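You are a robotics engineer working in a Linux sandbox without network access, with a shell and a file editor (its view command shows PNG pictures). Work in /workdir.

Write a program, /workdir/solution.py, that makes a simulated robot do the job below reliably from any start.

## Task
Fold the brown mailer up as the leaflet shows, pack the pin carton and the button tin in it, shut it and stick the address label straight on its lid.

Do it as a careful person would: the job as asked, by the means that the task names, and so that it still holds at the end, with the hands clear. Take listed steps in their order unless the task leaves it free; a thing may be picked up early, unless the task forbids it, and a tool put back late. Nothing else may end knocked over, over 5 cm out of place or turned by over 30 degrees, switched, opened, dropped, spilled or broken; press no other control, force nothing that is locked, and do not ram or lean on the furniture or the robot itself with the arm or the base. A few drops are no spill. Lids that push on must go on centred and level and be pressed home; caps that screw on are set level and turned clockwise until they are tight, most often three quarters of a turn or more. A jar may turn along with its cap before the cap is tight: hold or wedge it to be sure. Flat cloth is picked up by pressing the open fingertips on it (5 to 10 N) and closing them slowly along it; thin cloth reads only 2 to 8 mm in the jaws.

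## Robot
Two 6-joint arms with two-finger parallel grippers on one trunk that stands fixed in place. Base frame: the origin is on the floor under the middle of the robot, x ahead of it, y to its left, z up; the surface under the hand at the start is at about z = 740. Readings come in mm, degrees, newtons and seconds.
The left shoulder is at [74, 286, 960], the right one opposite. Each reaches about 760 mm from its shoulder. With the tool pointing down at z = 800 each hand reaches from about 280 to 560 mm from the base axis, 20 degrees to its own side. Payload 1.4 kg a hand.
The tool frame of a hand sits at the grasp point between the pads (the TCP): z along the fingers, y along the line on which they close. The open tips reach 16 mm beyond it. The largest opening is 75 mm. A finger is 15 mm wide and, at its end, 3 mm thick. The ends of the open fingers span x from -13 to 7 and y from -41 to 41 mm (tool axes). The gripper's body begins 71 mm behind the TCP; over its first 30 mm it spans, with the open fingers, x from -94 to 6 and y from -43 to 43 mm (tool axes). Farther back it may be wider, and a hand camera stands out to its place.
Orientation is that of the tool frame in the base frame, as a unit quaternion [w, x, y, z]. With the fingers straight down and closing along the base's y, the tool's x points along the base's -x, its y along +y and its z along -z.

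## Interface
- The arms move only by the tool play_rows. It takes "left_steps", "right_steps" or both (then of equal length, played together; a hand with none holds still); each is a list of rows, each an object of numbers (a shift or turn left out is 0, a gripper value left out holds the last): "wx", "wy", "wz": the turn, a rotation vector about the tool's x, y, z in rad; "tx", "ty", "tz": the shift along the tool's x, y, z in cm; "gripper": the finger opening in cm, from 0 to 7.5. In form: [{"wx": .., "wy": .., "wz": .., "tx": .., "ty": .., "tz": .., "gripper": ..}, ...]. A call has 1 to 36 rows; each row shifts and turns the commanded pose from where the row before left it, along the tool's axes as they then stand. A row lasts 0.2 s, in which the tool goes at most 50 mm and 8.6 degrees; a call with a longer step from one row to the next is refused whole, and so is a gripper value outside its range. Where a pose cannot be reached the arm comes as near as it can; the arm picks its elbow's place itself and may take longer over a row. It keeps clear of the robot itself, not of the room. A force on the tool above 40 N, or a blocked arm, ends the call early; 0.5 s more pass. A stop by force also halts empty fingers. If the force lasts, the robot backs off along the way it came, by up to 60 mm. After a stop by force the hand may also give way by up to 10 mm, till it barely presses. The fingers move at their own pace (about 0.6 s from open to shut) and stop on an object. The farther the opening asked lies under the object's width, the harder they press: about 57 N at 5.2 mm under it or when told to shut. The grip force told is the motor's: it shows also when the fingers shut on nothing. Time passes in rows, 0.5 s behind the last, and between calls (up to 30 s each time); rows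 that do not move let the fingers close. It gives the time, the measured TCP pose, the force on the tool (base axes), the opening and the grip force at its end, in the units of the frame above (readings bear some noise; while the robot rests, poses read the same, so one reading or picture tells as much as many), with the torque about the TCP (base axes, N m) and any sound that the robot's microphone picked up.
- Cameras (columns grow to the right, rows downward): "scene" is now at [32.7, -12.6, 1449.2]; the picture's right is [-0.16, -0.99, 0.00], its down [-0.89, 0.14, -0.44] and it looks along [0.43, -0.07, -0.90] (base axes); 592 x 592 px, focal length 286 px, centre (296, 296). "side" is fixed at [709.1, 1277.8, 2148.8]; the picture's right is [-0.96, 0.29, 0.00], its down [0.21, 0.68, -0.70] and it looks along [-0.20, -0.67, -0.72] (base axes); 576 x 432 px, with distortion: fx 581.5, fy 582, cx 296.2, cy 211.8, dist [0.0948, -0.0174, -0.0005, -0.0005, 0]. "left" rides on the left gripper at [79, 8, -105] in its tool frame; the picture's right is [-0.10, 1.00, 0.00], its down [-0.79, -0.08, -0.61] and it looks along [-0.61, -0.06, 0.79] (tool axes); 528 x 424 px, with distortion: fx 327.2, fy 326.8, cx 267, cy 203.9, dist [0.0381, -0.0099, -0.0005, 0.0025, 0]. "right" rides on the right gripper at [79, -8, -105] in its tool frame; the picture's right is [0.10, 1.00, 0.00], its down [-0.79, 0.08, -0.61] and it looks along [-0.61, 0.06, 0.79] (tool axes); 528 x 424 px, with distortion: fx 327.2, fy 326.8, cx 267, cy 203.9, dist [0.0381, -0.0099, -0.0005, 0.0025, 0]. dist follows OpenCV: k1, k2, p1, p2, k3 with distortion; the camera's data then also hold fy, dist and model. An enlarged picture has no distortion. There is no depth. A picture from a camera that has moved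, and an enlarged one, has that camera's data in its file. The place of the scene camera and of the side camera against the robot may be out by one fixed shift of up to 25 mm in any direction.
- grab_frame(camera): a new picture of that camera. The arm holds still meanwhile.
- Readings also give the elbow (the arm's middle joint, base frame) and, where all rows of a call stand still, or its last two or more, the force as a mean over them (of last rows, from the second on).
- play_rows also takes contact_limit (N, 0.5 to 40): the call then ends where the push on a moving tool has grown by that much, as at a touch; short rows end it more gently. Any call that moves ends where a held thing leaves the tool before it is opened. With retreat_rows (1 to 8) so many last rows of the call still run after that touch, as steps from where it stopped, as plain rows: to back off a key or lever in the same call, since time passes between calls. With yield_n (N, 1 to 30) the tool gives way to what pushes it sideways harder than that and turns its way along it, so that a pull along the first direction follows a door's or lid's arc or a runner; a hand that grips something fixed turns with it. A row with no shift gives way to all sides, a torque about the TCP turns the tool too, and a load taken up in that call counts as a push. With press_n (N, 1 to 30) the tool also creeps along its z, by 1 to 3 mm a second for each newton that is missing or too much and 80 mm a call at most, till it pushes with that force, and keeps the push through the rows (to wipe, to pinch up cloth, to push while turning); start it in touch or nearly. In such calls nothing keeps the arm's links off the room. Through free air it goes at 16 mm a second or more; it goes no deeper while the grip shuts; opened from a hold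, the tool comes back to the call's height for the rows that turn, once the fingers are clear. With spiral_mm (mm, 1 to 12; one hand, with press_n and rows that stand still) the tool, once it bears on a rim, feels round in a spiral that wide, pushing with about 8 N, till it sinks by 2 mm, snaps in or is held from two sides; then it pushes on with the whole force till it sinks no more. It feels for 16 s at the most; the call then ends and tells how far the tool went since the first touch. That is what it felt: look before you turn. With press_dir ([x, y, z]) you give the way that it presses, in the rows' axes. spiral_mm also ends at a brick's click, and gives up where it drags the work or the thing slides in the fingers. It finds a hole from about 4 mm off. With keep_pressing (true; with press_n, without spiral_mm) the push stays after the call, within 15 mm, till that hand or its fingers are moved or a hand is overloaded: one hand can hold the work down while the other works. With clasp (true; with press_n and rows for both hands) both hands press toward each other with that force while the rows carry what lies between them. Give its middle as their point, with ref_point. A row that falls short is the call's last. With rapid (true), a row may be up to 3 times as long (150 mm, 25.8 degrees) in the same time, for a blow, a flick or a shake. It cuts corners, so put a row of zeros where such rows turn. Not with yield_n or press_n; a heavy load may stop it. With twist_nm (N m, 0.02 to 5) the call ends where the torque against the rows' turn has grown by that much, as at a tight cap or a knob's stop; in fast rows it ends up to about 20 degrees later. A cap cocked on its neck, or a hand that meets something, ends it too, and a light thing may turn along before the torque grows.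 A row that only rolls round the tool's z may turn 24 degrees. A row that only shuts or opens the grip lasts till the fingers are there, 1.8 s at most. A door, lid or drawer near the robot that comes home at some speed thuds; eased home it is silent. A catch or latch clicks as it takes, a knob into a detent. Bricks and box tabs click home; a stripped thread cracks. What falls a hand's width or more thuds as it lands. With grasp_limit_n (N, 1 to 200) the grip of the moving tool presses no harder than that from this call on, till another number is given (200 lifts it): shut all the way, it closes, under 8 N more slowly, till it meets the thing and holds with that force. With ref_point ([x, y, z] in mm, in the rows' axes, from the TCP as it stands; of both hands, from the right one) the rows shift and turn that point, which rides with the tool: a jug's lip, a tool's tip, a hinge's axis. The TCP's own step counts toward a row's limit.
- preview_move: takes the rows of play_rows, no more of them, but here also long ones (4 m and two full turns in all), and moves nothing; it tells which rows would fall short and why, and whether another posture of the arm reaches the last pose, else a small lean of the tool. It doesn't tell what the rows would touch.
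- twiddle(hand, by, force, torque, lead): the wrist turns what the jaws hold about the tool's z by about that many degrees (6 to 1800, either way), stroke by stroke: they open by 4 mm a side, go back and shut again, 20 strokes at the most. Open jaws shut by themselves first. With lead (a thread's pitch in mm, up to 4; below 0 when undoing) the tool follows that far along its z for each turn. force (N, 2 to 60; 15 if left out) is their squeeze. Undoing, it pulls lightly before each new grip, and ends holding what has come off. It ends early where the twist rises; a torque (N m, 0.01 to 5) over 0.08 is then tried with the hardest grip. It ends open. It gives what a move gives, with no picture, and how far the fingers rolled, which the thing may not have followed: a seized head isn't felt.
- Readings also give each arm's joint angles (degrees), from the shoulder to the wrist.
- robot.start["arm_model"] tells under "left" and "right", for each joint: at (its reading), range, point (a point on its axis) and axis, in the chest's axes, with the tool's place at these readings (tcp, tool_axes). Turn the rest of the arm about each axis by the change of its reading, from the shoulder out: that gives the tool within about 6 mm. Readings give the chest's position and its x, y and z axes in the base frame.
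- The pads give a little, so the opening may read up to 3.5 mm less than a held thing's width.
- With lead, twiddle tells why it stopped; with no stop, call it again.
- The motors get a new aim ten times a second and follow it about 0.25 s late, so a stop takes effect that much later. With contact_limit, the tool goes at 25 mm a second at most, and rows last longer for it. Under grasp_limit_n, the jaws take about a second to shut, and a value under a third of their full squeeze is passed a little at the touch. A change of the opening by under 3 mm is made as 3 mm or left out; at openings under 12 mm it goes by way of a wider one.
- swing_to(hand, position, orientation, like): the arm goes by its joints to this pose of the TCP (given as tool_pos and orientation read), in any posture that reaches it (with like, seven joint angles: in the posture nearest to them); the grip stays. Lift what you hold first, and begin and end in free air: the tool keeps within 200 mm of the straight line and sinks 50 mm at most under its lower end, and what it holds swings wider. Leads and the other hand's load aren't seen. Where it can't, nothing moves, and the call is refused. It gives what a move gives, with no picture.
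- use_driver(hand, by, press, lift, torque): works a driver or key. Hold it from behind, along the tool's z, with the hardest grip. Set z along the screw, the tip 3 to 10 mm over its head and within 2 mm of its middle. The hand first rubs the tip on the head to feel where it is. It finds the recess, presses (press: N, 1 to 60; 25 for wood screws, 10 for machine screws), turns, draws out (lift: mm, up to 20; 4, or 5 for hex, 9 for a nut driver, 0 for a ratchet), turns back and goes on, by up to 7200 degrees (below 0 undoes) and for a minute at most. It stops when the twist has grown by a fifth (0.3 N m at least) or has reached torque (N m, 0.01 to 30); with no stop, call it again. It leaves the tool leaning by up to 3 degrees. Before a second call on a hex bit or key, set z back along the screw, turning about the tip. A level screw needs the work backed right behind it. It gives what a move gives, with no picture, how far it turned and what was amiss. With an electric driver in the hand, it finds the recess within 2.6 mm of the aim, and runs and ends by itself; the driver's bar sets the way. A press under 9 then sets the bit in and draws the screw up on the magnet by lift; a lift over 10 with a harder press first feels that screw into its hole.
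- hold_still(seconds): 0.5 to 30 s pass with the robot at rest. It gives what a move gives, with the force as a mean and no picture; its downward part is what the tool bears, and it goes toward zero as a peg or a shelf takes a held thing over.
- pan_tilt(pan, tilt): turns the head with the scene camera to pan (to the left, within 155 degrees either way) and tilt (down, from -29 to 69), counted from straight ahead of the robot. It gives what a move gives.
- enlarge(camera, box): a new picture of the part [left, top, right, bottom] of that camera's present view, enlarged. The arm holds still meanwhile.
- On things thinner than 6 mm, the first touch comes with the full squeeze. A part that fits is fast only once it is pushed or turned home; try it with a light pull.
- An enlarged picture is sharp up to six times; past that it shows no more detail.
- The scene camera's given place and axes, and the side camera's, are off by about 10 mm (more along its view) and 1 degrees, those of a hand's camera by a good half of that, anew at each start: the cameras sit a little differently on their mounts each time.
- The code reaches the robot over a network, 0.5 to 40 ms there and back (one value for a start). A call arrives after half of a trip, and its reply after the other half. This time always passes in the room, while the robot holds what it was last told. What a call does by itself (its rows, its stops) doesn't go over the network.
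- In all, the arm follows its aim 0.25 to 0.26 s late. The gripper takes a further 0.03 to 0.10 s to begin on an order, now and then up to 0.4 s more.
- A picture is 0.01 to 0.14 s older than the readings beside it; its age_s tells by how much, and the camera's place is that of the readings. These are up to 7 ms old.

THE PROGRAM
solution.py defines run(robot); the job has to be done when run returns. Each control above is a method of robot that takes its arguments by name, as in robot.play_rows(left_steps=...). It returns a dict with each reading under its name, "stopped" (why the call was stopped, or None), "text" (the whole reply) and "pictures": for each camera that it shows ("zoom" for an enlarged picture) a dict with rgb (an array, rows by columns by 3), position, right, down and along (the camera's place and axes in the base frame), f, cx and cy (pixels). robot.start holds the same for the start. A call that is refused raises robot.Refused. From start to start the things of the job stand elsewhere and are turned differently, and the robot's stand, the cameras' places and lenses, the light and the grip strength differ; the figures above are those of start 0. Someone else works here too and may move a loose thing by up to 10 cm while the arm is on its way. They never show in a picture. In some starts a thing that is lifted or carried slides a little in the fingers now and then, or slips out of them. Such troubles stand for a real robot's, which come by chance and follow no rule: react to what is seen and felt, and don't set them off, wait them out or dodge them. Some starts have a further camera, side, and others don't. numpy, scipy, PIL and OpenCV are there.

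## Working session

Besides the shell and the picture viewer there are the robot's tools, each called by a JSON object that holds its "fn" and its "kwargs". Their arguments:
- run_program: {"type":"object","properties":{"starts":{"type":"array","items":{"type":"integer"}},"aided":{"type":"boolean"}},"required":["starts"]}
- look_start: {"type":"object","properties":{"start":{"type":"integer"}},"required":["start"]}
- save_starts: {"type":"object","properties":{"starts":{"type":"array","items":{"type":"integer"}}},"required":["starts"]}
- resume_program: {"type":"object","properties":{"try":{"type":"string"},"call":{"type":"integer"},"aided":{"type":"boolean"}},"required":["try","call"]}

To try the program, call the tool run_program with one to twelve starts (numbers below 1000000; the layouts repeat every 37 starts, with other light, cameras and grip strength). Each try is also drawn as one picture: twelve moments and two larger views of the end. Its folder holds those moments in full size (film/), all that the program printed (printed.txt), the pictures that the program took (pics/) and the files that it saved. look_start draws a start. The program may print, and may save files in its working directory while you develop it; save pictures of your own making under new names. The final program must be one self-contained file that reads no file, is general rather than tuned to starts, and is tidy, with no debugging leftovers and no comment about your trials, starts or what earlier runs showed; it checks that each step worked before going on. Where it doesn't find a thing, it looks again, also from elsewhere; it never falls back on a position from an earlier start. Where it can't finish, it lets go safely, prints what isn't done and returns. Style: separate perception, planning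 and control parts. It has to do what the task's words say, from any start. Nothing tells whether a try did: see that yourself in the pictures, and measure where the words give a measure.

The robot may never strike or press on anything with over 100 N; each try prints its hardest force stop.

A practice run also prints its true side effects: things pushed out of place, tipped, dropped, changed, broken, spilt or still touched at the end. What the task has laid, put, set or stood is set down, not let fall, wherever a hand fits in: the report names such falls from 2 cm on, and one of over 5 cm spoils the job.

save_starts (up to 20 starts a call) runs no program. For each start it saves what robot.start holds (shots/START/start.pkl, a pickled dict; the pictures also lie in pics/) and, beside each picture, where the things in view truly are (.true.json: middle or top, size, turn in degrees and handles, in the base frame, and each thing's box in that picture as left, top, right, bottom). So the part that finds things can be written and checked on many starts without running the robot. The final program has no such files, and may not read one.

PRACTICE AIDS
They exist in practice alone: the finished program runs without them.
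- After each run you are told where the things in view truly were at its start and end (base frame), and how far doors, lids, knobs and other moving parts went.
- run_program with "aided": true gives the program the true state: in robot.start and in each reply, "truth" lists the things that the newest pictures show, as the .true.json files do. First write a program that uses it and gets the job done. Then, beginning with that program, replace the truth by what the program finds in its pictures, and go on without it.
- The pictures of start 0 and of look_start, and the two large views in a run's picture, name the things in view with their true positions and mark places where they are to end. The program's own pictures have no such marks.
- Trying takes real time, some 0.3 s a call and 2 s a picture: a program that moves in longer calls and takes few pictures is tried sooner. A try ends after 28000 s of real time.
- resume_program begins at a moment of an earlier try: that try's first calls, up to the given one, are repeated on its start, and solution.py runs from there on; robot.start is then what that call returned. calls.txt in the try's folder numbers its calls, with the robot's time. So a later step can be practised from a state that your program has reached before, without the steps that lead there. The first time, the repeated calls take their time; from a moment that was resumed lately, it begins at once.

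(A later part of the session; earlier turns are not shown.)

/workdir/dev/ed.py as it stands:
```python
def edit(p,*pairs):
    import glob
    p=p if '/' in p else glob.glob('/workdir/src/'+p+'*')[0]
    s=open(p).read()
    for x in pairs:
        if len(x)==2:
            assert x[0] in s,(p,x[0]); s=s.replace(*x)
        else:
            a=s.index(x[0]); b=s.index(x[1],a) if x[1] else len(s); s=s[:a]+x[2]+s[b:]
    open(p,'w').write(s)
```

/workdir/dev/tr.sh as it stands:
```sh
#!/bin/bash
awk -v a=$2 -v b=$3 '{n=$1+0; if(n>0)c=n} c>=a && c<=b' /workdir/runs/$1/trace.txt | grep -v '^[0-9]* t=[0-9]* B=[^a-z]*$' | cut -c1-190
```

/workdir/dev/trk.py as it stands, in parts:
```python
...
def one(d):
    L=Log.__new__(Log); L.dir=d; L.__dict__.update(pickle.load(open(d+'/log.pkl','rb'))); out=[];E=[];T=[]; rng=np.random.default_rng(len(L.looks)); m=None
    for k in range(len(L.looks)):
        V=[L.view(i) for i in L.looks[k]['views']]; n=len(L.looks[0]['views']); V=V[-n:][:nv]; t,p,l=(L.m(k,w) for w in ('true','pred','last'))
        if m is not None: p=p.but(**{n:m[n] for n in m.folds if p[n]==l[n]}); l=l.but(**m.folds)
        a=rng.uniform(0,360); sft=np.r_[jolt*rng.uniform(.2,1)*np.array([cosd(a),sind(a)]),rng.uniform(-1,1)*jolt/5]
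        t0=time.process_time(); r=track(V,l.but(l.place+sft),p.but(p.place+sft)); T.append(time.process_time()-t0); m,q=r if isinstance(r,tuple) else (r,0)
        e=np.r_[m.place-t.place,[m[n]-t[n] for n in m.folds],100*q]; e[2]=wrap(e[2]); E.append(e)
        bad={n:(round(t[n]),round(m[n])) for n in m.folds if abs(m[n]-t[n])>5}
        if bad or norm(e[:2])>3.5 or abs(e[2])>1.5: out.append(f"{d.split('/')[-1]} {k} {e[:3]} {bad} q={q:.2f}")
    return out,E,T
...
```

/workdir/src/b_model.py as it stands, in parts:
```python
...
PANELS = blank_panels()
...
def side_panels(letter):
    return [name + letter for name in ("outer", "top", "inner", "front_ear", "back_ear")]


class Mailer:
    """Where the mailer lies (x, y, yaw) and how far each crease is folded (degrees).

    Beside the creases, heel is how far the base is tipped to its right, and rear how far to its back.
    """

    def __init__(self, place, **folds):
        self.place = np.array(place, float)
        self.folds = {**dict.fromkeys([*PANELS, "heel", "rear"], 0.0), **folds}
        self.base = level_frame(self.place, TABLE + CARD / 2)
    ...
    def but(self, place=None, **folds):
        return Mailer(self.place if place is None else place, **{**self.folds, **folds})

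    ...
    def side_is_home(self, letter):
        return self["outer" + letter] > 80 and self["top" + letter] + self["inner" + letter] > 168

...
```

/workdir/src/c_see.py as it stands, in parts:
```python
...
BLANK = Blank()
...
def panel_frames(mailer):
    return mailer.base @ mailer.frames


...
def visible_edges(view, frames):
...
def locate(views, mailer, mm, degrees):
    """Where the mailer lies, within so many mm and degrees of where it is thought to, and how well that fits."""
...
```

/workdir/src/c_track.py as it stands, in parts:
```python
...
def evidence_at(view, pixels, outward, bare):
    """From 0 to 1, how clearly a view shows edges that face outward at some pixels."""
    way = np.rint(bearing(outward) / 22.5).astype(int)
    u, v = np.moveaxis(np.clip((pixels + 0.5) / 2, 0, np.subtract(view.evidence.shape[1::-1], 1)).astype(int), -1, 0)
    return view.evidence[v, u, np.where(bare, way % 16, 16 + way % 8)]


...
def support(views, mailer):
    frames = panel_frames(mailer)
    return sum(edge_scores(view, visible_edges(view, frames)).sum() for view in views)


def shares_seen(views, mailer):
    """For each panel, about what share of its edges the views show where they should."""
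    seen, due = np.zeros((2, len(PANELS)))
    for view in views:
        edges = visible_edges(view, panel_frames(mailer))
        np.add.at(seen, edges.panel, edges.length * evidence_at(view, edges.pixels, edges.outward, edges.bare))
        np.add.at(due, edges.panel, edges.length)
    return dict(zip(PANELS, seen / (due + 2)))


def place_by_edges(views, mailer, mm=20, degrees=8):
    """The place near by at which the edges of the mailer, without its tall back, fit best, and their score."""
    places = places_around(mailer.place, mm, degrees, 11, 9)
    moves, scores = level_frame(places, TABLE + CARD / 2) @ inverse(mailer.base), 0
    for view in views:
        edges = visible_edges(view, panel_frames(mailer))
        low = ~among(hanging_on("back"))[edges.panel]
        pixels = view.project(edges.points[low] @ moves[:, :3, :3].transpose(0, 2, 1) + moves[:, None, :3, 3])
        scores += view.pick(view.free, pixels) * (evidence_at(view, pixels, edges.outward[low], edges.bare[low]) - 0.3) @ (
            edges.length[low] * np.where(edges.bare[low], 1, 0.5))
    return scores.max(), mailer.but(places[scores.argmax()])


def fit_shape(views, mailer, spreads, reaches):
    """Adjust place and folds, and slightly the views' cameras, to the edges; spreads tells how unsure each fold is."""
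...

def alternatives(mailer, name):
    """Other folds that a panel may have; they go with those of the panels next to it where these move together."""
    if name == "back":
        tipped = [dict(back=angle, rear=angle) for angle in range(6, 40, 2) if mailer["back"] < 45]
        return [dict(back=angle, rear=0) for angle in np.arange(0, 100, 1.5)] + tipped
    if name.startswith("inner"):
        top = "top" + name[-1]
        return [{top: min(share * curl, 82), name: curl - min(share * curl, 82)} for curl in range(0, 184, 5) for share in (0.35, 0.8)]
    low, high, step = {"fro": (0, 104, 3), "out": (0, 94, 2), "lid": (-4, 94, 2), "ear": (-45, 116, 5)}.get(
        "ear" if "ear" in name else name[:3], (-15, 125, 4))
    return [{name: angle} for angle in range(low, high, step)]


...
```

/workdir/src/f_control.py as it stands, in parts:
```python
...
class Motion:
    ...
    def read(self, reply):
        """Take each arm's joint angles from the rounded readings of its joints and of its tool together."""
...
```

```bash
cd /workdir && python3 - <<'E'
exec(open('dev/ed.py').read())
edit('c_track',('def shares_seen','def place_by_edges','''def shares_seen(views, mailer):
    """For each panel with all that hangs on it, about what share of the edges the views show where they should."""
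    sums = 0
    for view in views:
        edges = visible_edges(view, panel_frames(mailer))
        shown = evidence_at(view, edges.pixels, edges.outward, edges.bare)
        sums += [shown * edges.length, edges.length] @ BLANK.hanging[edges.panel]
    return dict(zip(PANELS, sums[0] / (sums[1] + 2)))


'''),('def alternatives','','''def alternatives(mailer, last, name):
    """Other folds that a panel may have, with those of the panels next to it where they go together."""
    letter = name[-1]
    if name == "back":
        tipped = [dict(back=angle, rear=angle) for angle in range(6, 40, 2) if last["back"] < 45]
        return [dict(back=angle, rear=0) for angle in np.arange(0, 100, 1.5)] + tipped
    if name.startswith("outer"):
        curls = {(shape["top" + letter], shape["inner" + letter]) for shape in (mailer, last) if not shape.side_is_home(letter)}
        curls |= {(45, 20), (45, 45), (45, 65)} if max(mailer[name], last[name]) > 70 else set()
        return [dict(zip(side_panels(letter), (angle, *curl))) for angle in range(0, 92, 2) for curl in curls] + [side_at_home(letter)]
    if name.startswith("inner"):
        tops = {(curl, min(share * curl, 82)) for curl in range(0, 184, 5) for share in (0.35, 0.8)}
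        return [{"top" + letter: top, name: curl - top} for curl, top in tops]
    angles = {"front": range(0, 104, 3), "lid": range(-4, 94, 2)}.get(name, range(-45 if "ear" in name else -15, 121, 5))
    return [{name: angle} for angle in angles]


def relocate(views, *shapes):
    """The first of some shapes, at the place within about a hand's length of its own at which the views show the mailer."""
    guesses = [shapes[0]] + [locate(views, shape, 120, 0)[0] for shape in shapes]
    return shapes[0].but(max((place_by_edges(views, guess) for guess in guesses), key=lambda each: each[0])[1].place)


def track(views, last, expected):
    """The mailer as the views show it, given how it was at the last look and should be now, and the share of it that is seen."""
    def likelihood(shape):
        angles = np.array([[each[name] for name in PANELS] for each in (shape, last, expected)])
        return support(views, shape) - np.minimum(abs(angles[0] - np.median(angles, 0)) / 4, 4).sum()

    def locked():
        sides = [side_at_home(letter) for letter in "LR" if expected.side_is_home(letter) and mailer["outer" + letter] > 80]
        return {name: angle for side in sides for name, angle in side.items()}

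    mailer = relocate(views, expected, last).but(**{name: 0 for name in PANELS if abs(expected[name]) < 4})
    worked = [name for name in PANELS if abs(last[name] - expected[name]) > 8]
    for reaches in ((4, 3), (3, 2, 2)):
        for name in (name for name in PANELS if name[:3] not in ("bas", "top")):
            hidden = name in locked() and not name.startswith("outer")
            if not hidden and (name in worked or shares_seen(views, mailer)[name] < 0.8):
                mailer = max([mailer] + [mailer.but(**folds) for folds in alternatives(mailer, last, name)], key=likelihood)
        spreads = {name: 1 if mailer[name] == 0 else 5 for name in PANELS if name != "base" and name not in locked()}
        mailer, worked = fit_shape(views, mailer.but(**locked()), spreads, reaches), []
    return mailer, shares_seen(views, mailer)["base"]
'''))
edit('b',('''class Mailer:
''','''def side_at_home(letter):
    """The folds that a side fixes once its tabs are in their slots."""
    return dict(zip(side_panels(letter), (90, 82, 98, 90, 90)), front=90, back=90)


class Mailer:
'''))
E
sed -i 's/for k in range(len(L.looks)):/for k in range(globals().get("K0",0),len(L.looks)):/' dev/trk.py
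(time python3 dev/trk.py '119_start*' 3 100 'K0=0' > /tmp/trk.txt 2>&1 &) ; cat src/d_plan.py
```

```text
# =========================================================================== planning: room and reach

Step = namedtuple("Step", "pose opening pace wait squeeze force foot exact shape",
                  defaults=(15, 0, 200, None, TIP, False, None))
Step.__doc__ = """A tool pose, reached at pace (mm a row) and kept for wait (s).

The tool exerts force with its point foot; shape is the mailer as it then is.
"""
Plan = namedtuple("Plan", "arm stroke helper hold")
Option = namedtuple("Option", "arm stroke balls score")
Lead = namedtuple("Lead", "arm spot poses balls merit")


class Stroke:
    """What one hand does, against the mailer's base: it comes to the first step, works, and leaves."""

    def __init__(self, work, leave, footing=(), touches=(), merit=0):
        self.work, self.leave, self.touches, self.merit = work, leave, touches, merit
        self.steps = work + leave
        self.footing = np.reshape(footing, (-1, 3))
        self.poses = np.array([step.pose for step in self.steps])
        self.openings = np.array([step.opening for step in self.steps], float)
        self.forces = np.array([0 if step.force is None else norm(step.force) for step in self.steps])

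    @cached_property
    def swept(self):
        """Points above the table through which the mailer's corners go."""
        corners = np.reshape([step.shape.own_corners for step in self.work if step.shape], (-1, 3))
        return corners[corners[:, 2] > 20]

    def room(self, balls, mailer):
        """Least room between an arm's balls at each step and those panels that they are not to touch."""
        shapes, least, touched = [step.shape or mailer for step in self.steps], 500, among(self.touches)
        for shape in set(shapes):
            room = shape.distances(balls[[each is shape for each in shapes]]) - Arm.RADII[:balls.shape[1]]
            room[touched | shape.flat, :, Arm.FINGERS] = least
            least = min(least, room.min())
        return least


def roomy(strokes, mailer, least=2):
    """Those strokes in which the hand keeps clear of the mailer; more room is a merit."""
    kept = []
    for stroke in strokes:
        room = stroke.room(Arm.hand_balls(stroke.poses, stroke.openings), mailer)
        if room >= least:
            stroke.merit += 2 * min(room, 10) + min(room, 22)
            kept.append(stroke)
    return kept


def clearance(balls, solids):
    """For each row of an arm's balls, the room between them and the nearest solid."""
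    return np.min([(solid.distance(balls) - Arm.RADII).min(1) for solid in solids], 0)


def apart(balls, others, part=Arm.WHOLE):
    """For each row of an arm's balls, the room between them and the other arm."""
    balls, others, radii = balls[..., part, :], others[..., part, :], Arm.RADII[part]
    squares = (balls ** 2).sum(-1)[..., None] + (others ** 2).sum(-1)[..., None, :] - 2 * balls @ others.swapaxes(-1, -2)
    return (np.sqrt(np.abs(squares)) - radii[:, None] - radii).min((-1, -2))


def height(balls, part):
    return (balls[:, part, 2] - Arm.RADII[part]).min(1) - TABLE


def sweep(arm, start, end, mm=40, degrees=7):
    """Rows of a straight move in joint space."""
    T = linkage(np.linspace(start, end, 21), arm.side)[0]
    far, angle = gap(T[:-1], T[1:])
    count = int(max(1, np.ceil(20 * max(far.max() / mm, angle.max() / degrees))))
    return np.linspace(start, end, count + 1)[1:]


def open_route(lengths, is_open):
    """The legs of the shortest route from node 0 to node 1; only legs that come into question are tested."""
    tested = set()
    for _ in range(600):
        cost, before = dijkstra(lengths, indices=1, return_predecessors=True)
        if not np.isfinite(cost[0]):
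            break
        legs = [(0, before[0])]
        while legs[-1][1] != 1:
            legs.append((legs[-1][1], before[legs[-1][1]]))
        for a, b in legs:
            if (a, b) not in tested and not is_open(a, b):
                lengths[a, b] = lengths[b, a] = 0
                break
            tested.add((a, b))
        else:
            return legs
    return None


class Planner:
    """Chooses hands, strokes, ways through free air, and places for the mailer."""

    HANDY = np.array([430, 0, -90])  # the place of the mailer that suits both hands best

    def __init__(self, world, arms):
        self.world, self.arms = world, arms
        self.random = np.random.default_rng(0)
        self.whim = 0  # how much merit may be given up for doing a thing in another way

    def other(self, arm):
        return next(each for each in self.arms if each is not arm)

    def room(self, balls, spare=(), force=0):
        """Room of an arm's balls from the robot's body, from the arm itself and from the things beside the mailer.

        For each newton of force the arm is aimed a millimetre off, and the robot keeps that aim clear of its body.
        """
        things = [solid for name, solid in self.world.things.items() if name not in spare]
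        own = norm(balls[:, Arm.HAND, None] - balls[:, None, Arm.UPPER]) - Arm.RADII[Arm.HAND, None] - 66
        return np.min([clearance(balls, things) - 6, clearance(balls, BODY) - 3 - force, own.min((1, 2))], 0)

    def path(self, arm, goal, opening, load=None):
        """Rows that take an arm through free air to the joint readings goal; load holds points of what it carries."""
        others, mailer = self.other(arm).standing, self.world.mailer

        def room(rows):
            balls = arm.balls(rows, opening)
            rooms = [self.room(balls), apart(balls, others) - 10, height(balls, Arm.WHOLE)]
            if mailer:
                rooms.append(clearance(balls, [mailer]))
            if load is not None:
                carried = np.array([apply(T, load) for T in arm.pose_at(rows)])
                rooms += [solid.distance(carried).min(1) for solid in (mailer, *self.world.things.values())]
            return np.array(rooms), balls[:, 0]

        ends, tips = room(np.array([arm.aim, goal]))

        def free(rows, least):
            left, tip = room(rows)
            return (left >= np.minimum(least, (ends[:, None] - 3 + 0.1 * norm(tip[:, None] - tips)).min(2))).all(0)

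        if free(sweep(arm, arm.aim, goal, 15, 5), 25).all():
            return sweep(arm, arm.aim, goal)
        for least, count in ((25, 40), (18, 150), (10, 300)):
            stations = self.stations(arm, goal, count)
            nodes = np.vstack([arm.aim, goal, stations[free(stations, least)]])
            lengths = norm((nodes[:, None] - nodes) * [3, 3, 3, 1.5, 1.5, 1]) ** 1.15 + 0.2
            route = open_route(lengths, lambda a, b: free(sweep(arm, nodes[a], nodes[b], 15, 5), least).all())
            if route:
                return np.vstack([sweep(arm, nodes[a], nodes[b]) for a, b in route])
        raise Trouble(f"no free way for the {arm.hand} arm")

    def stations(self, arm, goal, count):
        """Postures by way of which an arm may go to goal."""
        ends = np.array([arm.aim, goal])
        between_ends = arm.aim + self.random.uniform(0, 1, (count, 1)) * (goal - arm.aim)
        raised = frame(self.random.uniform([-130, -150, 0], [100, 150, 220], (count, 3))) @ arm.pose_at(between_ends)
        withdrawn = [frame(up * EZ) @ T @ frame(-back * EZ) for T in arm.pose_at(ends)
                     for up, back in ((40, 0), (100, 0), (180, 0), (0, 50), (0, 110), (70, 70))]
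        rows, slack = arm.reach(np.vstack([raised, withdrawn]))
        nearby = (ends + self.random.normal(0, 0.25, (count // 2, 2, 6))).reshape(-1, 6)
        return np.vstack([rows[slack > 3], np.clip(nearby, LOW + 0.06, HIGH - 0.06), self.parked(arm)])

    @staticmethod
    def parked(arm):
        return arm.reach(frame([250, 440 * arm.side, 1010], attitude(15 * arm.side)))[0]

    def outlooks(self, arm, point, attitudes, distances):
        """Those postures in free air from which an arm's camera sees a point, and the way from the point to the camera."""
        poses = np.array([looking_at(point, R, distance) for R in attitudes for distance in distances])
        rows, slack = arm.reach(poses)
        balls, mailer = arm.balls(rows, 75), self.world.mailer
        room = np.minimum(self.room(balls), height(balls, Arm.WHOLE) - 70)
        if mailer:
            room = np.minimum(room, clearance(balls, [mailer]))
        free = (slack > 5) & (room > 35)
        if not free.any():
            raise Trouble(f"the {arm.hand} camera cannot be brought to look")
        return rows[free], (poses[free] @ arm.mount)[:, :3, 3] - point

    def vantage(self, arm, aside=0):
        """The posture in which an arm's camera overlooks the mailer from the arm's own side."""
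        corners = self.world.mailer.corners if self.world.mailer else np.array([[450, 0, TABLE]])
        middle = (corners.min(0) + corners.max(0)) / 2 - np.ptp(corners[:, 2]) / 8 * EZ
        attitudes = [attitude(-arm.side * heading, pitch) for heading in range(0, 111, 10) for pitch in range(5, 46, 5)]
        rows, ways = self.outlooks(arm, middle, attitudes, (360, 410, 460, 510))
        return rows[norm(ways - turn(EZ, -arm.side * (65 + aside)) @ [-330, 0, 350]).argmin()]

    def close_looks(self, arm, point, distances):
        """Postures from which an arm's camera sees a point, and for each how many degrees it looks off the vertical."""
        attitudes = [attitude(bearing(point - arm.shoulder) + heading, pitch, roll)
                     for heading, pitch, roll in product(range(-100, 101, 20), range(-36, 37, 12), range(-30, 31, 15))]
        rows, ways = self.outlooks(arm, point, attitudes, distances)
        return rows, np.degrees(np.arccos(unit(ways)[:, 2]))

    def looks_down(self, arm, point, distances):
        """Two unlike postures from which an arm's camera sees a point from nearly straight above."""
        rows, slants = self.close_looks(arm, point, distances)
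        first = rows[(slants + 4 * norm(rows - arm.aim)).argmin()]
        return first, rows[(slants - 12 * norm(rows - first)).argmin()]

    def round_trip(self, arm, point, count):
        """Postures as unlike each other as may be, from which an arm's camera sees a point."""
        rows, slants = self.close_looks(arm, point, (280, 380))
        chosen, rows = [rows[slants.argmin()]], rows[slants < 56]
        while len(chosen) < count:
            chosen.append(rows[norm(rows[:, None] - chosen).min(1).argmax()])
        trip, chosen = [chosen[0]], chosen[1:] + [self.vantage(arm)]
        while chosen:
            trip.append(chosen.pop(norm(chosen - trip[-1]).argmin()))
        return trip

    @staticmethod
    def slack(arm, stroke, bases):
        """Degrees that an arm keeps from its limits in a stroke, for each frame of the mailer's base."""
        rows, slack = arm.reach(bases[:, None] @ stroke.poses, exact=False)
        jumps = np.abs(np.diff(rows, axis=1)).max((1, 2)) > 1.3
        return np.where(jumps, -1, slack.min(1))

    def try_stroke(self, arm, stroke, base, margin, spare=()):
        """The arm's balls through a stroke, or None if it would run into something."""
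        if (self.world.on_table(apply(base, stroke.footing)) < 8 + margin).any():
            return None
        solids = BODY + [solid for name, solid in self.world.things.items() if name not in ITEMS]
        if any((solid.distance(apply(base, stroke.swept)) < 10).any() for solid in solids):
            return None
        balls = arm.balls(arm.reach(base @ stroke.poses, exact=False)[0], stroke.openings)
        if self.room(balls, spare, stroke.forces).min() < 6 + margin or height(balls, Arm.BEHIND_FINGERS).min() < 3:
            return None
        if height(balls, Arm.WHOLE).min() < -5:
            return None
        return balls if stroke.room(apply(inverse(base), balls), self.world.mailer) >= 1 else None

    def choose(self, strokes, holds, bases, margin=0, spare=(), arms=None):
        """The first of the bases at which one of the strokes can be done, and the best plan for it there.

        The other hand does one of the holds meanwhile, unless that is None.
        """
        def ranked(options, arms=None):
            pairs = list(product(arms or self.arms, options))
            slack = np.array([self.slack(arm, stroke, bases) for arm, stroke in pairs]).reshape(-1, len(bases))
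            merit = np.array([stroke.merit + self.random.uniform(0, self.whim) for _, stroke in pairs])[:, None]
            return pairs, np.where(slack > 2.5 + margin / 4, np.minimum(slack, 20) + merit, -np.inf)

        def fitting(pairs, scores, base):
            for i in np.argsort(-scores)[:np.isfinite(scores).sum()]:
                balls = self.try_stroke(*pairs[i], base, margin, spare)
                if balls is not None:
                    yield Option(*pairs[i], balls, scores[i])

        if not strokes or holds == []:
            return None, None
        pairs, scores = ranked(strokes, arms)
        indices = np.flatnonzero(np.isfinite(scores).any(0))
        bases, scores = bases[indices], scores[:, indices]
        helping, help_scores = ranked(holds) if holds and len(bases) else (None, None)
        for k, base in enumerate(bases):
            workers = list(islice(fitting(pairs, scores[:, k], base), 24 if holds else 1))
            if workers and not holds:
                return indices[k], Plan(workers[0].arm, workers[0].stroke, None, None)
            plan = workers and self.team(workers, list(fitting(helping, help_scores[:, k], base)), 18 + margin / 2)
            if plan:
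                return indices[k], plan
        return None, None

    @staticmethod
    def team(workers, helpers, least):
        """The best plan in which a working and a holding arm keep at least so far apart."""
        best, most = None, -np.inf
        held = np.reshape([each.balls[len(each.stroke.work) - 1] for each in helpers], (-1, 1, len(Arm.RADII), 3))
        for worker in workers:
            others = np.flatnonzero([each.arm is not worker.arm for each in helpers])
            for i, rough in zip(others, apart(worker.balls[::2], held[others], Arm.FEW).min(1)):
                score = worker.score + helpers[i].score
                if rough > least and score + min(rough, 40) > most:
                    room = apart(worker.balls, held[i]).min()
                    if room > least and score + min(room, 40) > most:
                        best, most = Plan(*worker[:2], *helpers[i][:2]), score + min(room, 40)
        return best

    def here(self, strokes, holds=None, **options):
        return self.choose(strokes, holds, self.world.mailer.base[None], **options)[1]

    def slides(self):
        """Places to which the mailer can be slid, what it costs to get there, and the place before each."""
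        mailer = self.world.mailer
        axes = [np.arange(250, 620, 20), np.arange(-320, 380, 20), np.arange(0, 360, 10.0)]
        places = np.stack(np.meshgrid(*axes, indexing="ij"), -1)
        index = np.arange(places.size // 3).reshape(places.shape[:3])
        places = places.reshape(-1, 3)
        start = (norm((places - mailer.place)[:, :2]) + abs(wrap(places[:, 2] - mailer.place[2]))).argmin()

        cell, corner = 4, np.array([-100, -800, 0])
        floor = np.stack(np.meshgrid(np.arange(300), np.arange(400), 0, indexing="ij"), -1)[:, :, 0] * cell + corner
        floor = floor + (TABLE + 5) * EZ
        free = np.min([solid.distance(floor) for solid in self.world.things.values()] + [norm(floor[..., :2]) - 60], 0)
        rim = np.vstack([apply(mailer.folded(name), np.vstack([hull, along_outline(hull, 30, 10)[0]]))
                         for name, hull in HULLS.items()])
        turned = rim @ turn(EZ, axes[2]).transpose(0, 2, 1)
        spots = (places[::len(axes[2]), None, None, :2] + turned[..., :2]).reshape(len(places), -1, 2)
        cells = np.clip(np.round((spots - corner[:2]) / cell).astype(int), 0, [299, 399])
        room = free[cells[..., 0], cells[..., 1]].min(1)
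        room = np.minimum(room, np.where(rim[:, 2] > 25, spots[..., 0] - 165, 500).min(1))
        support = np.minimum(self.world.on_table(places), self.world.on_table(spots.mean(1))) - 35
        room = np.minimum(room, support)
        toll = 1 + (np.maximum(30 - room, 0) / 8) ** 2 + 20 * np.maximum(4 - room, 0)

        sources, targets, costs = [], [], []
        for dx, dy, dyaw in product((-1, 0, 1), repeat=3):
            a = index[max(0, -dx):len(axes[0]) - max(0, dx), max(0, -dy):len(axes[1]) - max(0, dy)].ravel()
            b = np.roll(index, (-dx, -dy, -dyaw), (0, 1, 2)).ravel()[a]
            sources.append(a), targets.append(b)
            costs.append(norm(np.array([20 * dx, 20 * dy, 20 * dyaw])) * (toll[a] + toll[b]) / 2)
        graph = coo_matrix((np.concatenate(costs), (np.concatenate(sources), np.concatenate(targets))))
        cost, before = dijkstra(graph.tocsr(), indices=start, return_predecessors=True)
        corners = level_frame(places, 0)[:, :2] @ np.c_[HULLS["base"], np.ones(4)].T
        steady = self.world.on_table(corners.transpose(0, 2, 1)).min(1) > 0
        return places, np.where(steady & (room > 10), cost, np.inf), before

    def route(self, strokes, holds=None, away=0, **options):
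        """Places through which the mailer is slid, at least so far away, to where one of the strokes can be done."""
        places, cost, before = self.slides()
        cost = cost + 2 * np.hypot(norm(places[:, :2] - self.HANDY[:2]), 6 * wrap(places[:, 2] - self.HANDY[2]))
        cost[(norm((places - self.world.mailer.place)[:, :2]) < away) & (abs(wrap(places[:, 2] - self.world.mailer.place[2])) < away / 4)] = np.inf
        order = np.argsort(cost)[:min(3000, np.isfinite(cost).sum())]
        for margin, first in product((12, 4), range(0, len(order), 200)):
            chunk = order[first:first + 200]
            found, _ = self.choose(strokes, holds, level_frame(places[chunk], TABLE + CARD / 2), margin, **options)
            if found is not None:
                nodes = [chunk[found]]
                while before[nodes[-1]] >= 0:
                    nodes.append(before[nodes[-1]])
                route = np.vstack([self.world.mailer.place, places[nodes[-2::-1] or nodes]])
                route[:, 2] = np.unwrap(route[:, 2], period=360)
                route[1:-1] = (route[:-2] + 2 * route[1:-1] + route[2:]) / 4
                return route
        return None

    def leads(self, arm, bases):
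        """Ways in which a hand's shut fingertips can stay on a spot of the mailer while that goes through some frames.

        Fingers that are pushed at the wrong slant dig in like a chisel, so they have to yield upward all the way.
        """
        (mailer, spots), leads, back = firm_spots(self.world.mailer), [], np.linalg.inv(bases)[:, None]
        for spot, aside, pitch, roll in product(spots, (0, -35, 35, -70, 70), (7, 21, 34), (0, -22, 22)):
            points = bases[:, :3] @ np.r_[spot, 1]
            poses = tool_at(points, attitude(bearing(points - arm.shoulder) + aside, pitch, roll), lowest_corner(pitch))
            rows, slack = arm.reach(poses, exact=False)
            softness = arm.softness(rows, unit(np.gradient(points, axis=0)))
            count = leading((self.world.on_table(points) > 20) & (slack > 6) & (softness > 0.33))
            for above in (frame(4 * EZ) @ poses, hovering(poses)):
                if count > 1:
                    lifted, slack = arm.reach(above[:count], exact=False)
                    balls = arm.balls(lifted, 0)
                    against = (back[:count, :, :3, :3] @ balls[..., None])[..., 0] + back[:count, :, :3, 3]
                    free = (mailer.distances(against) - Arm.RADII)[~mailer.flat].min((0, 2), initial=50) > 8
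                    count = leading(free & (slack > 6) & (self.room(balls, force=12) > 8) & (height(balls, Arm.BEHIND_FINGERS) > 30))
            if count > 1:
                merit = min(softness[:count].min(), 1) + self.random.uniform(0, self.whim / 5)
                leads.append(Lead(arm, spot, poses[:count], arm.balls(rows[:count], 0), merit))
        return leads

    def tow(self, route):
        """How one hand leads the mailer as far as it can along a route, and where that ends."""
        bases, best, score = level_frame(route, TABLE + CARD / 2), (None, None), 2
        for arm, grip in product(self.arms, handles(self.world.mailer)):
            slack = self.slack(arm, grip, bases)
            count = leading([self.try_stroke(arm, grip, base, 0) is not None for base in bases[:leading(slack > 3)]])
            if count > 1 and count + min(slack[:count].min(), 20) / 40 > score:
                score = count + min(slack[:count].min(), 20) / 40
                best = Plan(arm, towing(grip, inverse(bases[0]) @ bases[:count]), None, None), route[count - 1]
        return best

    def drag(self, route):
        """How both hands slide the mailer as far as they can along a route, as a stroke for each, and where that ends."""
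        def worth(pair, count):
            return count + min(norm(pair[0].spot - pair[1].spot), 300) / 80 + pair[0].merit + pair[1].merit

        bases, best, score = level_frame(route, TABLE + CARD / 2), None, 0
        pairs = [(pair, min(len(lead.poses) for lead in pair)) for pair in product(*(self.leads(arm, bases) for arm in self.arms))
                 if norm(pair[0].spot - pair[1].spot) > 115]
        for pair, most in sorted(pairs, key=lambda each: -worth(*each)):
            if worth(pair, most) + 0.5 <= score:
                break
            room = apart(pair[0].balls[:most], pair[1].balls[:most])
            count = leading(room > 35 + self.whim)
            if count > 1 and worth(pair, count) + min(room[:count].min() / 200, 0.5) > score:
                best, score = (pair, count), worth(pair, count) + min(room[:count].min() / 200, 0.5)
        if best is None:
            raise Trouble("the mailer cannot be slid")
        pair, count = best
        return {lead.arm: dragging(inverse(bases[0]) @ lead.poses[:count]) for lead in pair}, route[count - 1]

    def fetch(self, name):
        """A plan that slides an item to where it is easier to pick up, and the shift that it makes."""
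        world, item = self.world, self.world.things[name]
        rim = apply(item.T, np.vstack([item.outline, along_outline(item.outline, 20)[0]]))

        def room(shift):
            points = rim + shift
            rooms = [solid.distance(points).min() for each, solid in world.things.items() if each != name]
            return min(rooms + [world.mailer.distance(points).min(), world.on_table(points.mean(0)) - 10])

        def cost(shift):
            far = norm((item.T[:3, 3] + shift - self.arms[0].shoulder)[:2])
            return abs(far - 390) + 0.3 * norm(shift) + 2 * max(0, 50 - room(shift))

        shifts = [length * turn(EZ, angle)[:, 0] for length in (40, 80, 120, 160) for angle in range(0, 360, 20)]
        for shift in sorted(shifts, key=cost):
            if all(room(shift * share) > min(12, room(0 * shift) - 1) for share in np.linspace(0.1, 1, 10)):
                plan = self.here(item_slides(world.mailer, item, shift), spare=[name])
                if plan:
                    return plan, shift
        raise Trouble(f"the {name} is out of reach")
```

```bash
cd /workdir && sed -n '1,/^class Eyes/p' src/f_control.py; sed -n '/^class Arm/,/def __init__/p' src/a_geom.py; grep -A22 'def hand_balls' src/a_geom.py
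```

```text
# =========================================================================== control: moving the arms

def eased(lengths):
    """Where, counted in steps of these lengths, a move is after each row if it starts, slows down and ends softly."""
    paces = np.maximum(lengths, 3)
    for i in reversed(range(len(paces) - 1)):
        paces[i] = min(paces[i], paces[i + 1] + 5)
    times = np.r_[0, np.cumsum(np.maximum(lengths / paces, 1))]
    speeds = np.r_[0.2, 0.55, np.ones(int(np.ceil(times[-1])) - 1), 0.6, 0.28, 0.08]
    return np.interp(np.cumsum(speeds) / speeds.sum(), times / times[-1], range(len(times)))


class Motion:
    """Plays joint paths as rows, allowing for the joints' friction, and keeps the arms' state up to date."""

    DRAG = np.radians([0.05, 0.18, 0.15, 0.48, 0.52, 0.5])

    def __init__(self, robot):
        self.robot = robot
        self.arms = [Arm(robot.start, hand) for hand in HANDS]
        self.command = {hand: tool_frame(robot.start, hand) for hand in HANDS}
        self.asked = {arm.hand: arm.opening for arm in self.arms}
        self.lead = {hand: np.zeros(6) for hand in HANDS}
        self.reply = robot.start
        self.clicks = 0

    def read(self, reply):
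        """Take each arm's joint angles from the rounded readings of its joints and of its tool together."""
        self.reply = reply
        for arm in self.arms:
            rough, told = np.radians(reply[arm.hand + "_joint angles"])[JOINTS], tool_frame(reply, arm.hand)
            T, points, axes = linkage(rough, arm.side)
            J = np.vstack([np.cross(axes, T[:3, 3] - points).T / 80, axes.T, np.eye(6)])
            miss = np.r_[(told[:3, 3] - T[:3, 3]) / 80, rotvec(told[:3, :3] @ T[:3, :3].T), np.zeros(6)]
            q = rough + np.linalg.lstsq(J, miss, rcond=None)[0]
            arm.way = np.clip(arm.way + (q - arm.q) / np.radians(0.2), -1, 1)
            arm.q, arm.opening = q, reply[arm.hand + "_gripper_width"]

    def rebase(self, *arms):
        """After a stop the robot's commands lie where the tools are."""
        for arm in arms:
            self.command[arm.hand], self.lead[arm.hand] = tool_frame(self.reply, arm.hand), np.zeros(6)
            self.asked[arm.hand], arm.aim = None, arm.q.copy()

    def trim(self, arm, share):
        """Put a share of a free arm's miss down to the robot's command lying elsewhere than thought."""
        told, aimed = linkage(np.array([arm.q, arm.aim]), arm.side)[0]
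        command, twist = self.command[arm.hand], rotvec(told @ inverse(aimed))
        self.command[arm.hand] = frame(command[:3, 3] + share * (told - aimed)[:3, 3],
                                       rot(share * twist / 2) @ command[:3, :3])

    def row(self, arm, q, opening):
        hand, limit = arm.hand, np.radians(0.3)
        self.lead[hand] = np.clip(self.lead[hand] + 2 * (q - arm.aim), -self.DRAG, self.DRAG)
        goal = linkage(np.clip(q + self.lead[hand], LOW + limit, HIGH - limit), arm.side)[0]
        far, angle = gap(self.command[hand], goal)
        goal = blend(self.command[hand], goal, 1 / max(1, far / 49, angle / 8.4))
        step = inverse(self.command[hand]) @ goal
        self.command[hand], arm.aim = goal, np.array(q)
        row = dict(zip(("wx", "wy", "wz", "tx", "ty", "tz"), map(float, np.r_[rotvec(step), step[:3, 3] / 10])))
        if opening is not None and opening != self.asked[hand]:
            self.asked[hand] = opening
            row["gripper"] = float(np.clip(opening / 10, 0, 7.5))
        return row

    def play(self, tracks, carrying=False, **options):
        """Play for one or both arms a track of (joint readings, opening); False if the robot stopped early.

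        Card that gives way between the fingers ends a call as a lost load does, so the tracks are then taken up again.
        """
        done, count = 0, max(map(len, tracks.values()))
        while done < count:
            size = int(np.ceil((count - done) / np.ceil((count - done) / 36)))
            rows = {arm.hand + "_steps": [self.row(arm, *row) for row in track[done:done + size]] for arm, track in tracks.items()}
            self.read(self.robot.play_rows(**rows, **options))
            text = self.reply["text"]
            self.clicks += sum(line.count("click") for line in text.splitlines() if line.startswith("heard"))
            if self.reply["stopped"]:
                held = {arm: [(arm.aim, None)] * 2 for arm in self.arms if arm not in tracks}
                emptied = re.search(r"row (\d+).*held thing left", text)
                self.rebase(*self.arms)
                if carrying or not (emptied and held and self.play(held, carrying=True)):
                    return False
                size = int(emptied[1])
            elif "now the measured" in text or "out of reach" in text:
                self.rebase(*tracks)
                return False
            done += size
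        return True

    def glide(self, arm, rows, openings, wait=0, **options):
        """Play rows of joint readings with a soft start and end; the fingers move by 4 mm or more at a time."""
        opening = arm.opening if self.asked[arm.hand] is None else self.asked[arm.hand]
        table = np.vstack([np.r_[arm.aim, opening], np.c_[rows, np.broadcast_to(openings, len(rows))]])
        poses, track, last = linkage(table[:, :6], arm.side)[0], [], table[-1, -1]
        marks = eased(gap(poses[:-1], poses[1:])[0])
        for *q, wanted in np.transpose([np.interp(marks, range(len(table)), column) for column in table.T]):
            if abs(wanted - opening) >= 4 or abs(wanted - last) < 0.01:
                opening = last if abs(wanted - last) < 4 else wanted
            track.append((q, opening))
        return self.play({arm: track + track[-1:] * round(wait / 0.2)}, **options)

    def settle(self, arm, within=0.9):
        """Correct the command of an arm that stands in free air until its tool is where it was sent."""
        for _ in range(3):
            far, angle = gap(arm.aimed, arm.pose)
            if far < within and angle < 0.8:
                return
            self.trim(arm, 0.9)
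            self.lead[arm.hand] = np.clip(self.lead[arm.hand] + (arm.aim - arm.q) / 2, -self.DRAG, self.DRAG)
            self.play({arm: [(arm.aim, None)] * 2})

    def loaded(self, arm, step, base):
        """The pose to aim at for the tool to stay at a step's pose and to exert its force there."""
        pose = base @ step.pose
        if step.force is None:
            return pose
        q = arm.reach(pose)[0]
        return arm.pose_at(q + arm.GIVE * (arm.levers(q, step.foot) @ base[:3, :3] @ step.force))

    def follow(self, arm, steps, base):
        """Take a hand through steps that are given against base; False if the robot stopped early."""
        poses, openings = [arm.aimed], [arm.opening if self.asked[arm.hand] is None else self.asked[arm.hand]]
        for step, following in zip(steps, steps[1:] + [None]):
            if arm.reach(base @ step.pose)[1] < -3:
                raise Trouble(f"the {arm.hand} arm cannot reach")
            part = between(poses[-1], self.loaded(arm, step, base), step.pace, 6)
            poses += list(part)
            openings += list(np.linspace(openings[-1], step.opening, len(part) + 1)[1:])
            if following and following.squeeze == step.squeeze and not (step.wait or step.exact):
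                continue
            if not self.glide(arm, arm.reach(np.array(poses[1:]))[0], openings[1:], step.wait, grasp_limit_n=step.squeeze):
                return False
            if step.exact:
                self.settle(arm)
            poses, openings = poses[-1:], openings[-1:]
        return True

    def follow_together(self, courses, base):
        """Take both hands through their steps, keeping time with each other."""
        poses = {arm: [arm.aimed] for arm in courses}
        for steps in zip(*courses.values()):
            goals = {arm: self.loaded(arm, step, base) for arm, step in zip(courses, steps)}
            count = max(len(between(poses[arm][-1], goal, steps[0].pace, 6)) for arm, goal in goals.items())
            for arm, goal in goals.items():
                poses[arm] += list(blend(poses[arm][-1], goal, np.arange(1, count + 1) / count))
        return self.play({arm: [(q, None) for q in arm.reach(np.array(each))[0]] for arm, each in poses.items()})


# =========================================================================== control: taking pictures

class Eyes:
class Arm:
    """One arm: where its tool truly is for given joint readings, as far as that has been measured."""

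    PLAY = np.radians([0.09, 0.07, 0.02, 0.03, 0.08, 0.08])
    FLEX = np.radians([0, 0.081, -0.022, 0.313, 0.176, 0])
    WRIST_PLAY = np.radians([0, 0, 0, 0.15, 0, 0])
    GAIN = np.radians([0.12, -0.28, 0.07, 0.1, -0.21, 0.03])
    GIVE = np.radians([0.19, 0.2, 0.16, 5, 5, 6.4]) / 1000  # how far each joint yields to a torque of 1 N mm
    MIDDLE = np.radians([40, 35, 75, 60, 90, 0])
    LEAN = about(1000 * EZ, EY, -0.8)
    WEIGHTS = np.triu(np.ones((6, 5)), -1) * np.array([1.47, 0.98, 0.47, 0.4, 0.7]) * 9.81e-3

    # Balls (x, y, z, radius) in the tool frame that stand for one shut finger and for the rest of the hand.
    FINGER = np.array([(x, radius, z, radius) for z, radius, back, count in
                       ((14, 2, -6, 2), (4, 3, -14, 3), (-7, 4, -23, 3), (-20, 6.5, -33, 3), (-36, 10, -45, 3),
                        (-56, 14, -58, 3)) for x in np.linspace(back, 7 - radius, count)])
    PALM = np.array([(x, y, -80, 11) for x in (-85, -58, -30, -3) for y in (-34, 0, 34)]
                    + [(-44, 0, -125, 36), (15, 0, -122, 12), (45, 0, -118, 12), (84, 0, -112, 25)], float)
    RADII = np.r_[FINGER[:, 3].repeat(2), PALM[:, 3], 36, 42, 50, 45, 50, 50, 50, 50, 50, 45]
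    FINGERS, BEHIND_FINGERS, HAND, UPPER, WHOLE = np.s_[:34, 34:, :50, 56:, :]
    FEW = [0, 34, 36, 43, 45, 49, 51, 52]
    PARTS = np.s_[0:34:2, 1:34:2, 34:47, 47:50, 50:52, 52:57, 56:]  # fingers, palm, camera, wrist, forearm, upper arm

    def __init__(self, start, hand):
    def hand_balls(cls, T, opening):
        finger = cls.FINGER[:, :3] + np.broadcast_to(opening, len(T))[:, None, None] / 2 * EY
        palm = np.broadcast_to(cls.PALM[:, :3], (len(T), len(cls.PALM), 3))
        fingers = np.stack([finger, finger * [1, -1, 1]], 2).reshape(len(T), -1, 3)
        return np.concatenate([fingers, palm], 1) @ T[:, :3, :3].transpose(0, 2, 1) + T[:, None, :3, 3]

    def balls(self, q, opening):
        """Centres of the balls of RADII for rows of joint readings."""
        T, points, axes = linkage(np.atleast_2d(q) + self.offsets, self.side)
        shoulder, elbow, cuff, outward = points[:, 1], points[:, 2], points[:, 3], self.side * axes[:, 4]
        wrist, motor = points[:, 4] - 39.5 * outward, points[:, 4] + 26 * outward
        links = [wrist, motor] + [cuff + (elbow - cuff) * i / 4 for i in range(5)]
        links += [elbow + (shoulder - elbow) * i / 3 for i in (1, 2, 3)]
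        balls = np.concatenate([self.hand_balls(T, opening), np.stack(links, 1)], 1)
        return apply(frame(self.shift) @ self.LEAN, balls)
```

```bash
cd /workdir && dev/tr.sh 119_start6 691 740 | cut -c1-170; ls runs/119_start6/pics | tail -20 | tr '\n' ' '; tail -3 runs/119_start6/printed.txt; cat /tmp/trk.txt
```

```text
691 t=1895 r tip=[203 231 221] e=[-1 -0 0] F=[4 -6 -2] w=75 B=[298 -17 -108],0  
    address label err [3.3 0.1] 0.3 at [ 457. -309.  815.]
  slide to [430.   0. -90.]
  do l z=[ 0.4  0.  -0.9] at=[  0.   0. 132.] n=14 
693 t=1901 l tip=[4 1 118] e=[-2 1 1] F=[-3 -4 -0] w=64 B=[298 -17 -108],0  
694 t=1909 l tip=[-2 7 59] e=[12 0 5] F=[1 -6 8] w=64 B=[432 -4 -93],0  
695 t=1912 l tip=[3 -2 114] e=[1 0 -3] F=[1 1 -2] w=64 B=[432 -4 -93],0  
696 t=1916 l tip=[-167 -110 271] e=[2 0 -1] F=[1 3 2] w=75 B=[432 -4 -93],0  
697 t=1920 r tip=[173 -90 271] e=[2 2 -1] F=[-1 5 2] w=75 B=[432 -4 -93],0  
#701 t=1920 [432.  -4. -93.]   
  do r z=[-0.2  0.7 -0.7] at=[333. -28. 115.] n=6 
702 t=1926 r tip=[328 -18 102] e=[-1 -2 -1] F=[0 -1 3] w=30 B=[432 -4 -93],0  
703 t=1928 r tip=[324 2 85] e=[0 -1 -1] F=[1 -3 2] w=30 B=[432 -4 -93],0  
704 t=1930 r tip=[321 17 75] e=[1 1 1] F=[1 -3 2] w=30 B=[432 -4 -93],0  
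705 t=1931 r tip=[321 16 75] e=[1 1 1] F=[2 -0 3] w=30 B=[432 -4 -93],0  
707 t=1933 r tip=[320 15 72] e=[0 -0 -2] F=[0 -1 3] w=30 B=[432 -4 -93],0  
708 t=1936 r tip=[320 26 86] e=[-0 10 12] F=[-1 -1 5] w=0 B=[432 -4 -93],0  
709 t=1942 r tip=[301 40 148] e=[-1 -0 -2] F=[1 1 -4] w=0 B=[432 -4 -93],0  
710 t=1946 l tip=[-432 -206 252] e=[2 0 -0] F=[1 -0 -1] w=75 B=[432 -4 -93],0  
711 t=1950 r tip=[14 -20 140] e=[-1 -1 -1] F=[0 2 -0] w=0 B=[432 -4 -93],0  
712 t=1952 r tip=[15 -19 108] e=[-1 -1 -1] F=[-1 -0 2] w=0 B=[432 -4 -93],0  
713 t=1953 r tip=[12 -17 110] e=[-4 1 2] F=[5 -1 2] w=0 B=[432 -4 -93],0  
714 t=1954 r tip=[16 -19 106] e=[1 -1 -2] F=[-1 -0 2] w=0 B=[432 -4 -93],0  
715 t=1955 r tip=[15 -19 108] e=[-0 -1 -0] F=[3 -1 2] w=0 B=[432 -4 -93],0  
716 t=1960 r tip=[18 -26 68] e=[2 2 5] F=[3 1 3] w=0 B=[431 -4 -93],0  
717 t=1966 l tip=[23 21 113] e=[-2 0 2] F=[-4 -7 -1] w=0 r tip=[17 -27 68] e=[3 2 5] F=[4 -0 2] w=0 B=[431 -5 -93],0  
718 t=1970 l tip=[22 22 60] e=[8 7 9] F=[2 3 14] w=0 B=[431 -5 -93],0  
719 t=1973 r tip=[15 -24 72] e=[1 1 2] F=[-2 -1 -3] w=14 B=[431 -5 -93],0  
720 t=1978 r tip=[16 -75 98] e=[1 1 1] F=[-5 1 -2] w=14 B=[431 -5 -93],0  
721 t=1982 l tip=[23 21 109] e=[-1 1 -2] F=[1 1 -2] w=0 r tip=[17 -76 99] e=[2 0 2] F=[-6 1 -3] w=14 B=[431 -5 -93],0  
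  do r z=[-0.7  0.2 -0.7] at=[  8.  29. 124.] n=52 
722 t=1989 l tip=[-434 -206 252] e=[1 -1 -1] F=[1 -0 -2] w=75 B=[431 -5 -93],0  
723 t=1994 r tip=[-2 32 111] e=[1 -2 -2] F=[3 -5 0] w=0 B=[431 -5 -93],0  
724 t=1998 r tip=[-2 34 62] e=[-14 13 17] F=[0 0 13] w=0 B=[431 -5 -93],0  
725 t=2003 r tip=[-0 17 61] e=[-13 14 16] F=[4 -4 13] w=0 B=[431 -5 -93],0  
726 t=2008 r tip=[-0 0 60] e=[-13 14 16] F=[1 -0 14] w=0 B=[431 -5 -93],0  
727 t=2013 r tip=[-0 -17 60] e=[-14 13 16] F=[2 -0 11] w=0 B=[431 -5 -93],0  
728 t=2018 r tip=[0 -36 59] e=[-13 12 16] F=[3 -1 15] w=0 B=[431 -5 -93],0  
729 t=2025 r tip=[35 34 63] e=[-11 13 16] F=[1 -1 12] w=0 B=[431 -5 -93],0  
730 t=2030 r tip=[36 18 61] e=[-11 14 15] F=[1 1 12] w=0 B=[431 -5 -93],0  
731 t=2034 r tip=[36 1 60] e=[-11 14 15] F=[2 -2 12] w=0 B=[431 -5 -93],0  
732 t=2040 r tip=[36 -16 60] e=[-12 14 15] F=[1 -0 14] w=0 B=[431 -5 -93],0  
733 t=2044 r tip=[35 -34 59] e=[-13 14 15] F=[5 -4 14] w=0 B=[431 -5 -93],0  
734 t=2049 r tip=[33 -33 110] e=[0 2 0] F=[0 1 -4] w=0 B=[431 -5 -93],0  
739 t=2054 r tip=[173 -88 273] e=[-2 1 1] F=[0 1 -2] w=74 B=[431 -5 -93],0  
740 t=2059 l tip=[-167 -106 274] e=[-1 1 2] F=[-1 -3 -4] w=75 B=[431 -5 -93],0  
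#744 t=2059    
765_zoom.json 765_zoom.png 766_zoom.json 766_zoom.png 801_scene.json 801_scene.png 802_zoom.json 802_zoom.png 803_side.json 803_side.png 804_zoom.json 804_zoom.png 807_zoom.json 807_zoom.png 808_zoom.json 808_zoom.png 809_zoom.json 809_zoom.png 810_zoom.json 810_zoom.png [16.8  4.9 57.6] 4.0
real 2751 cpu 84
```

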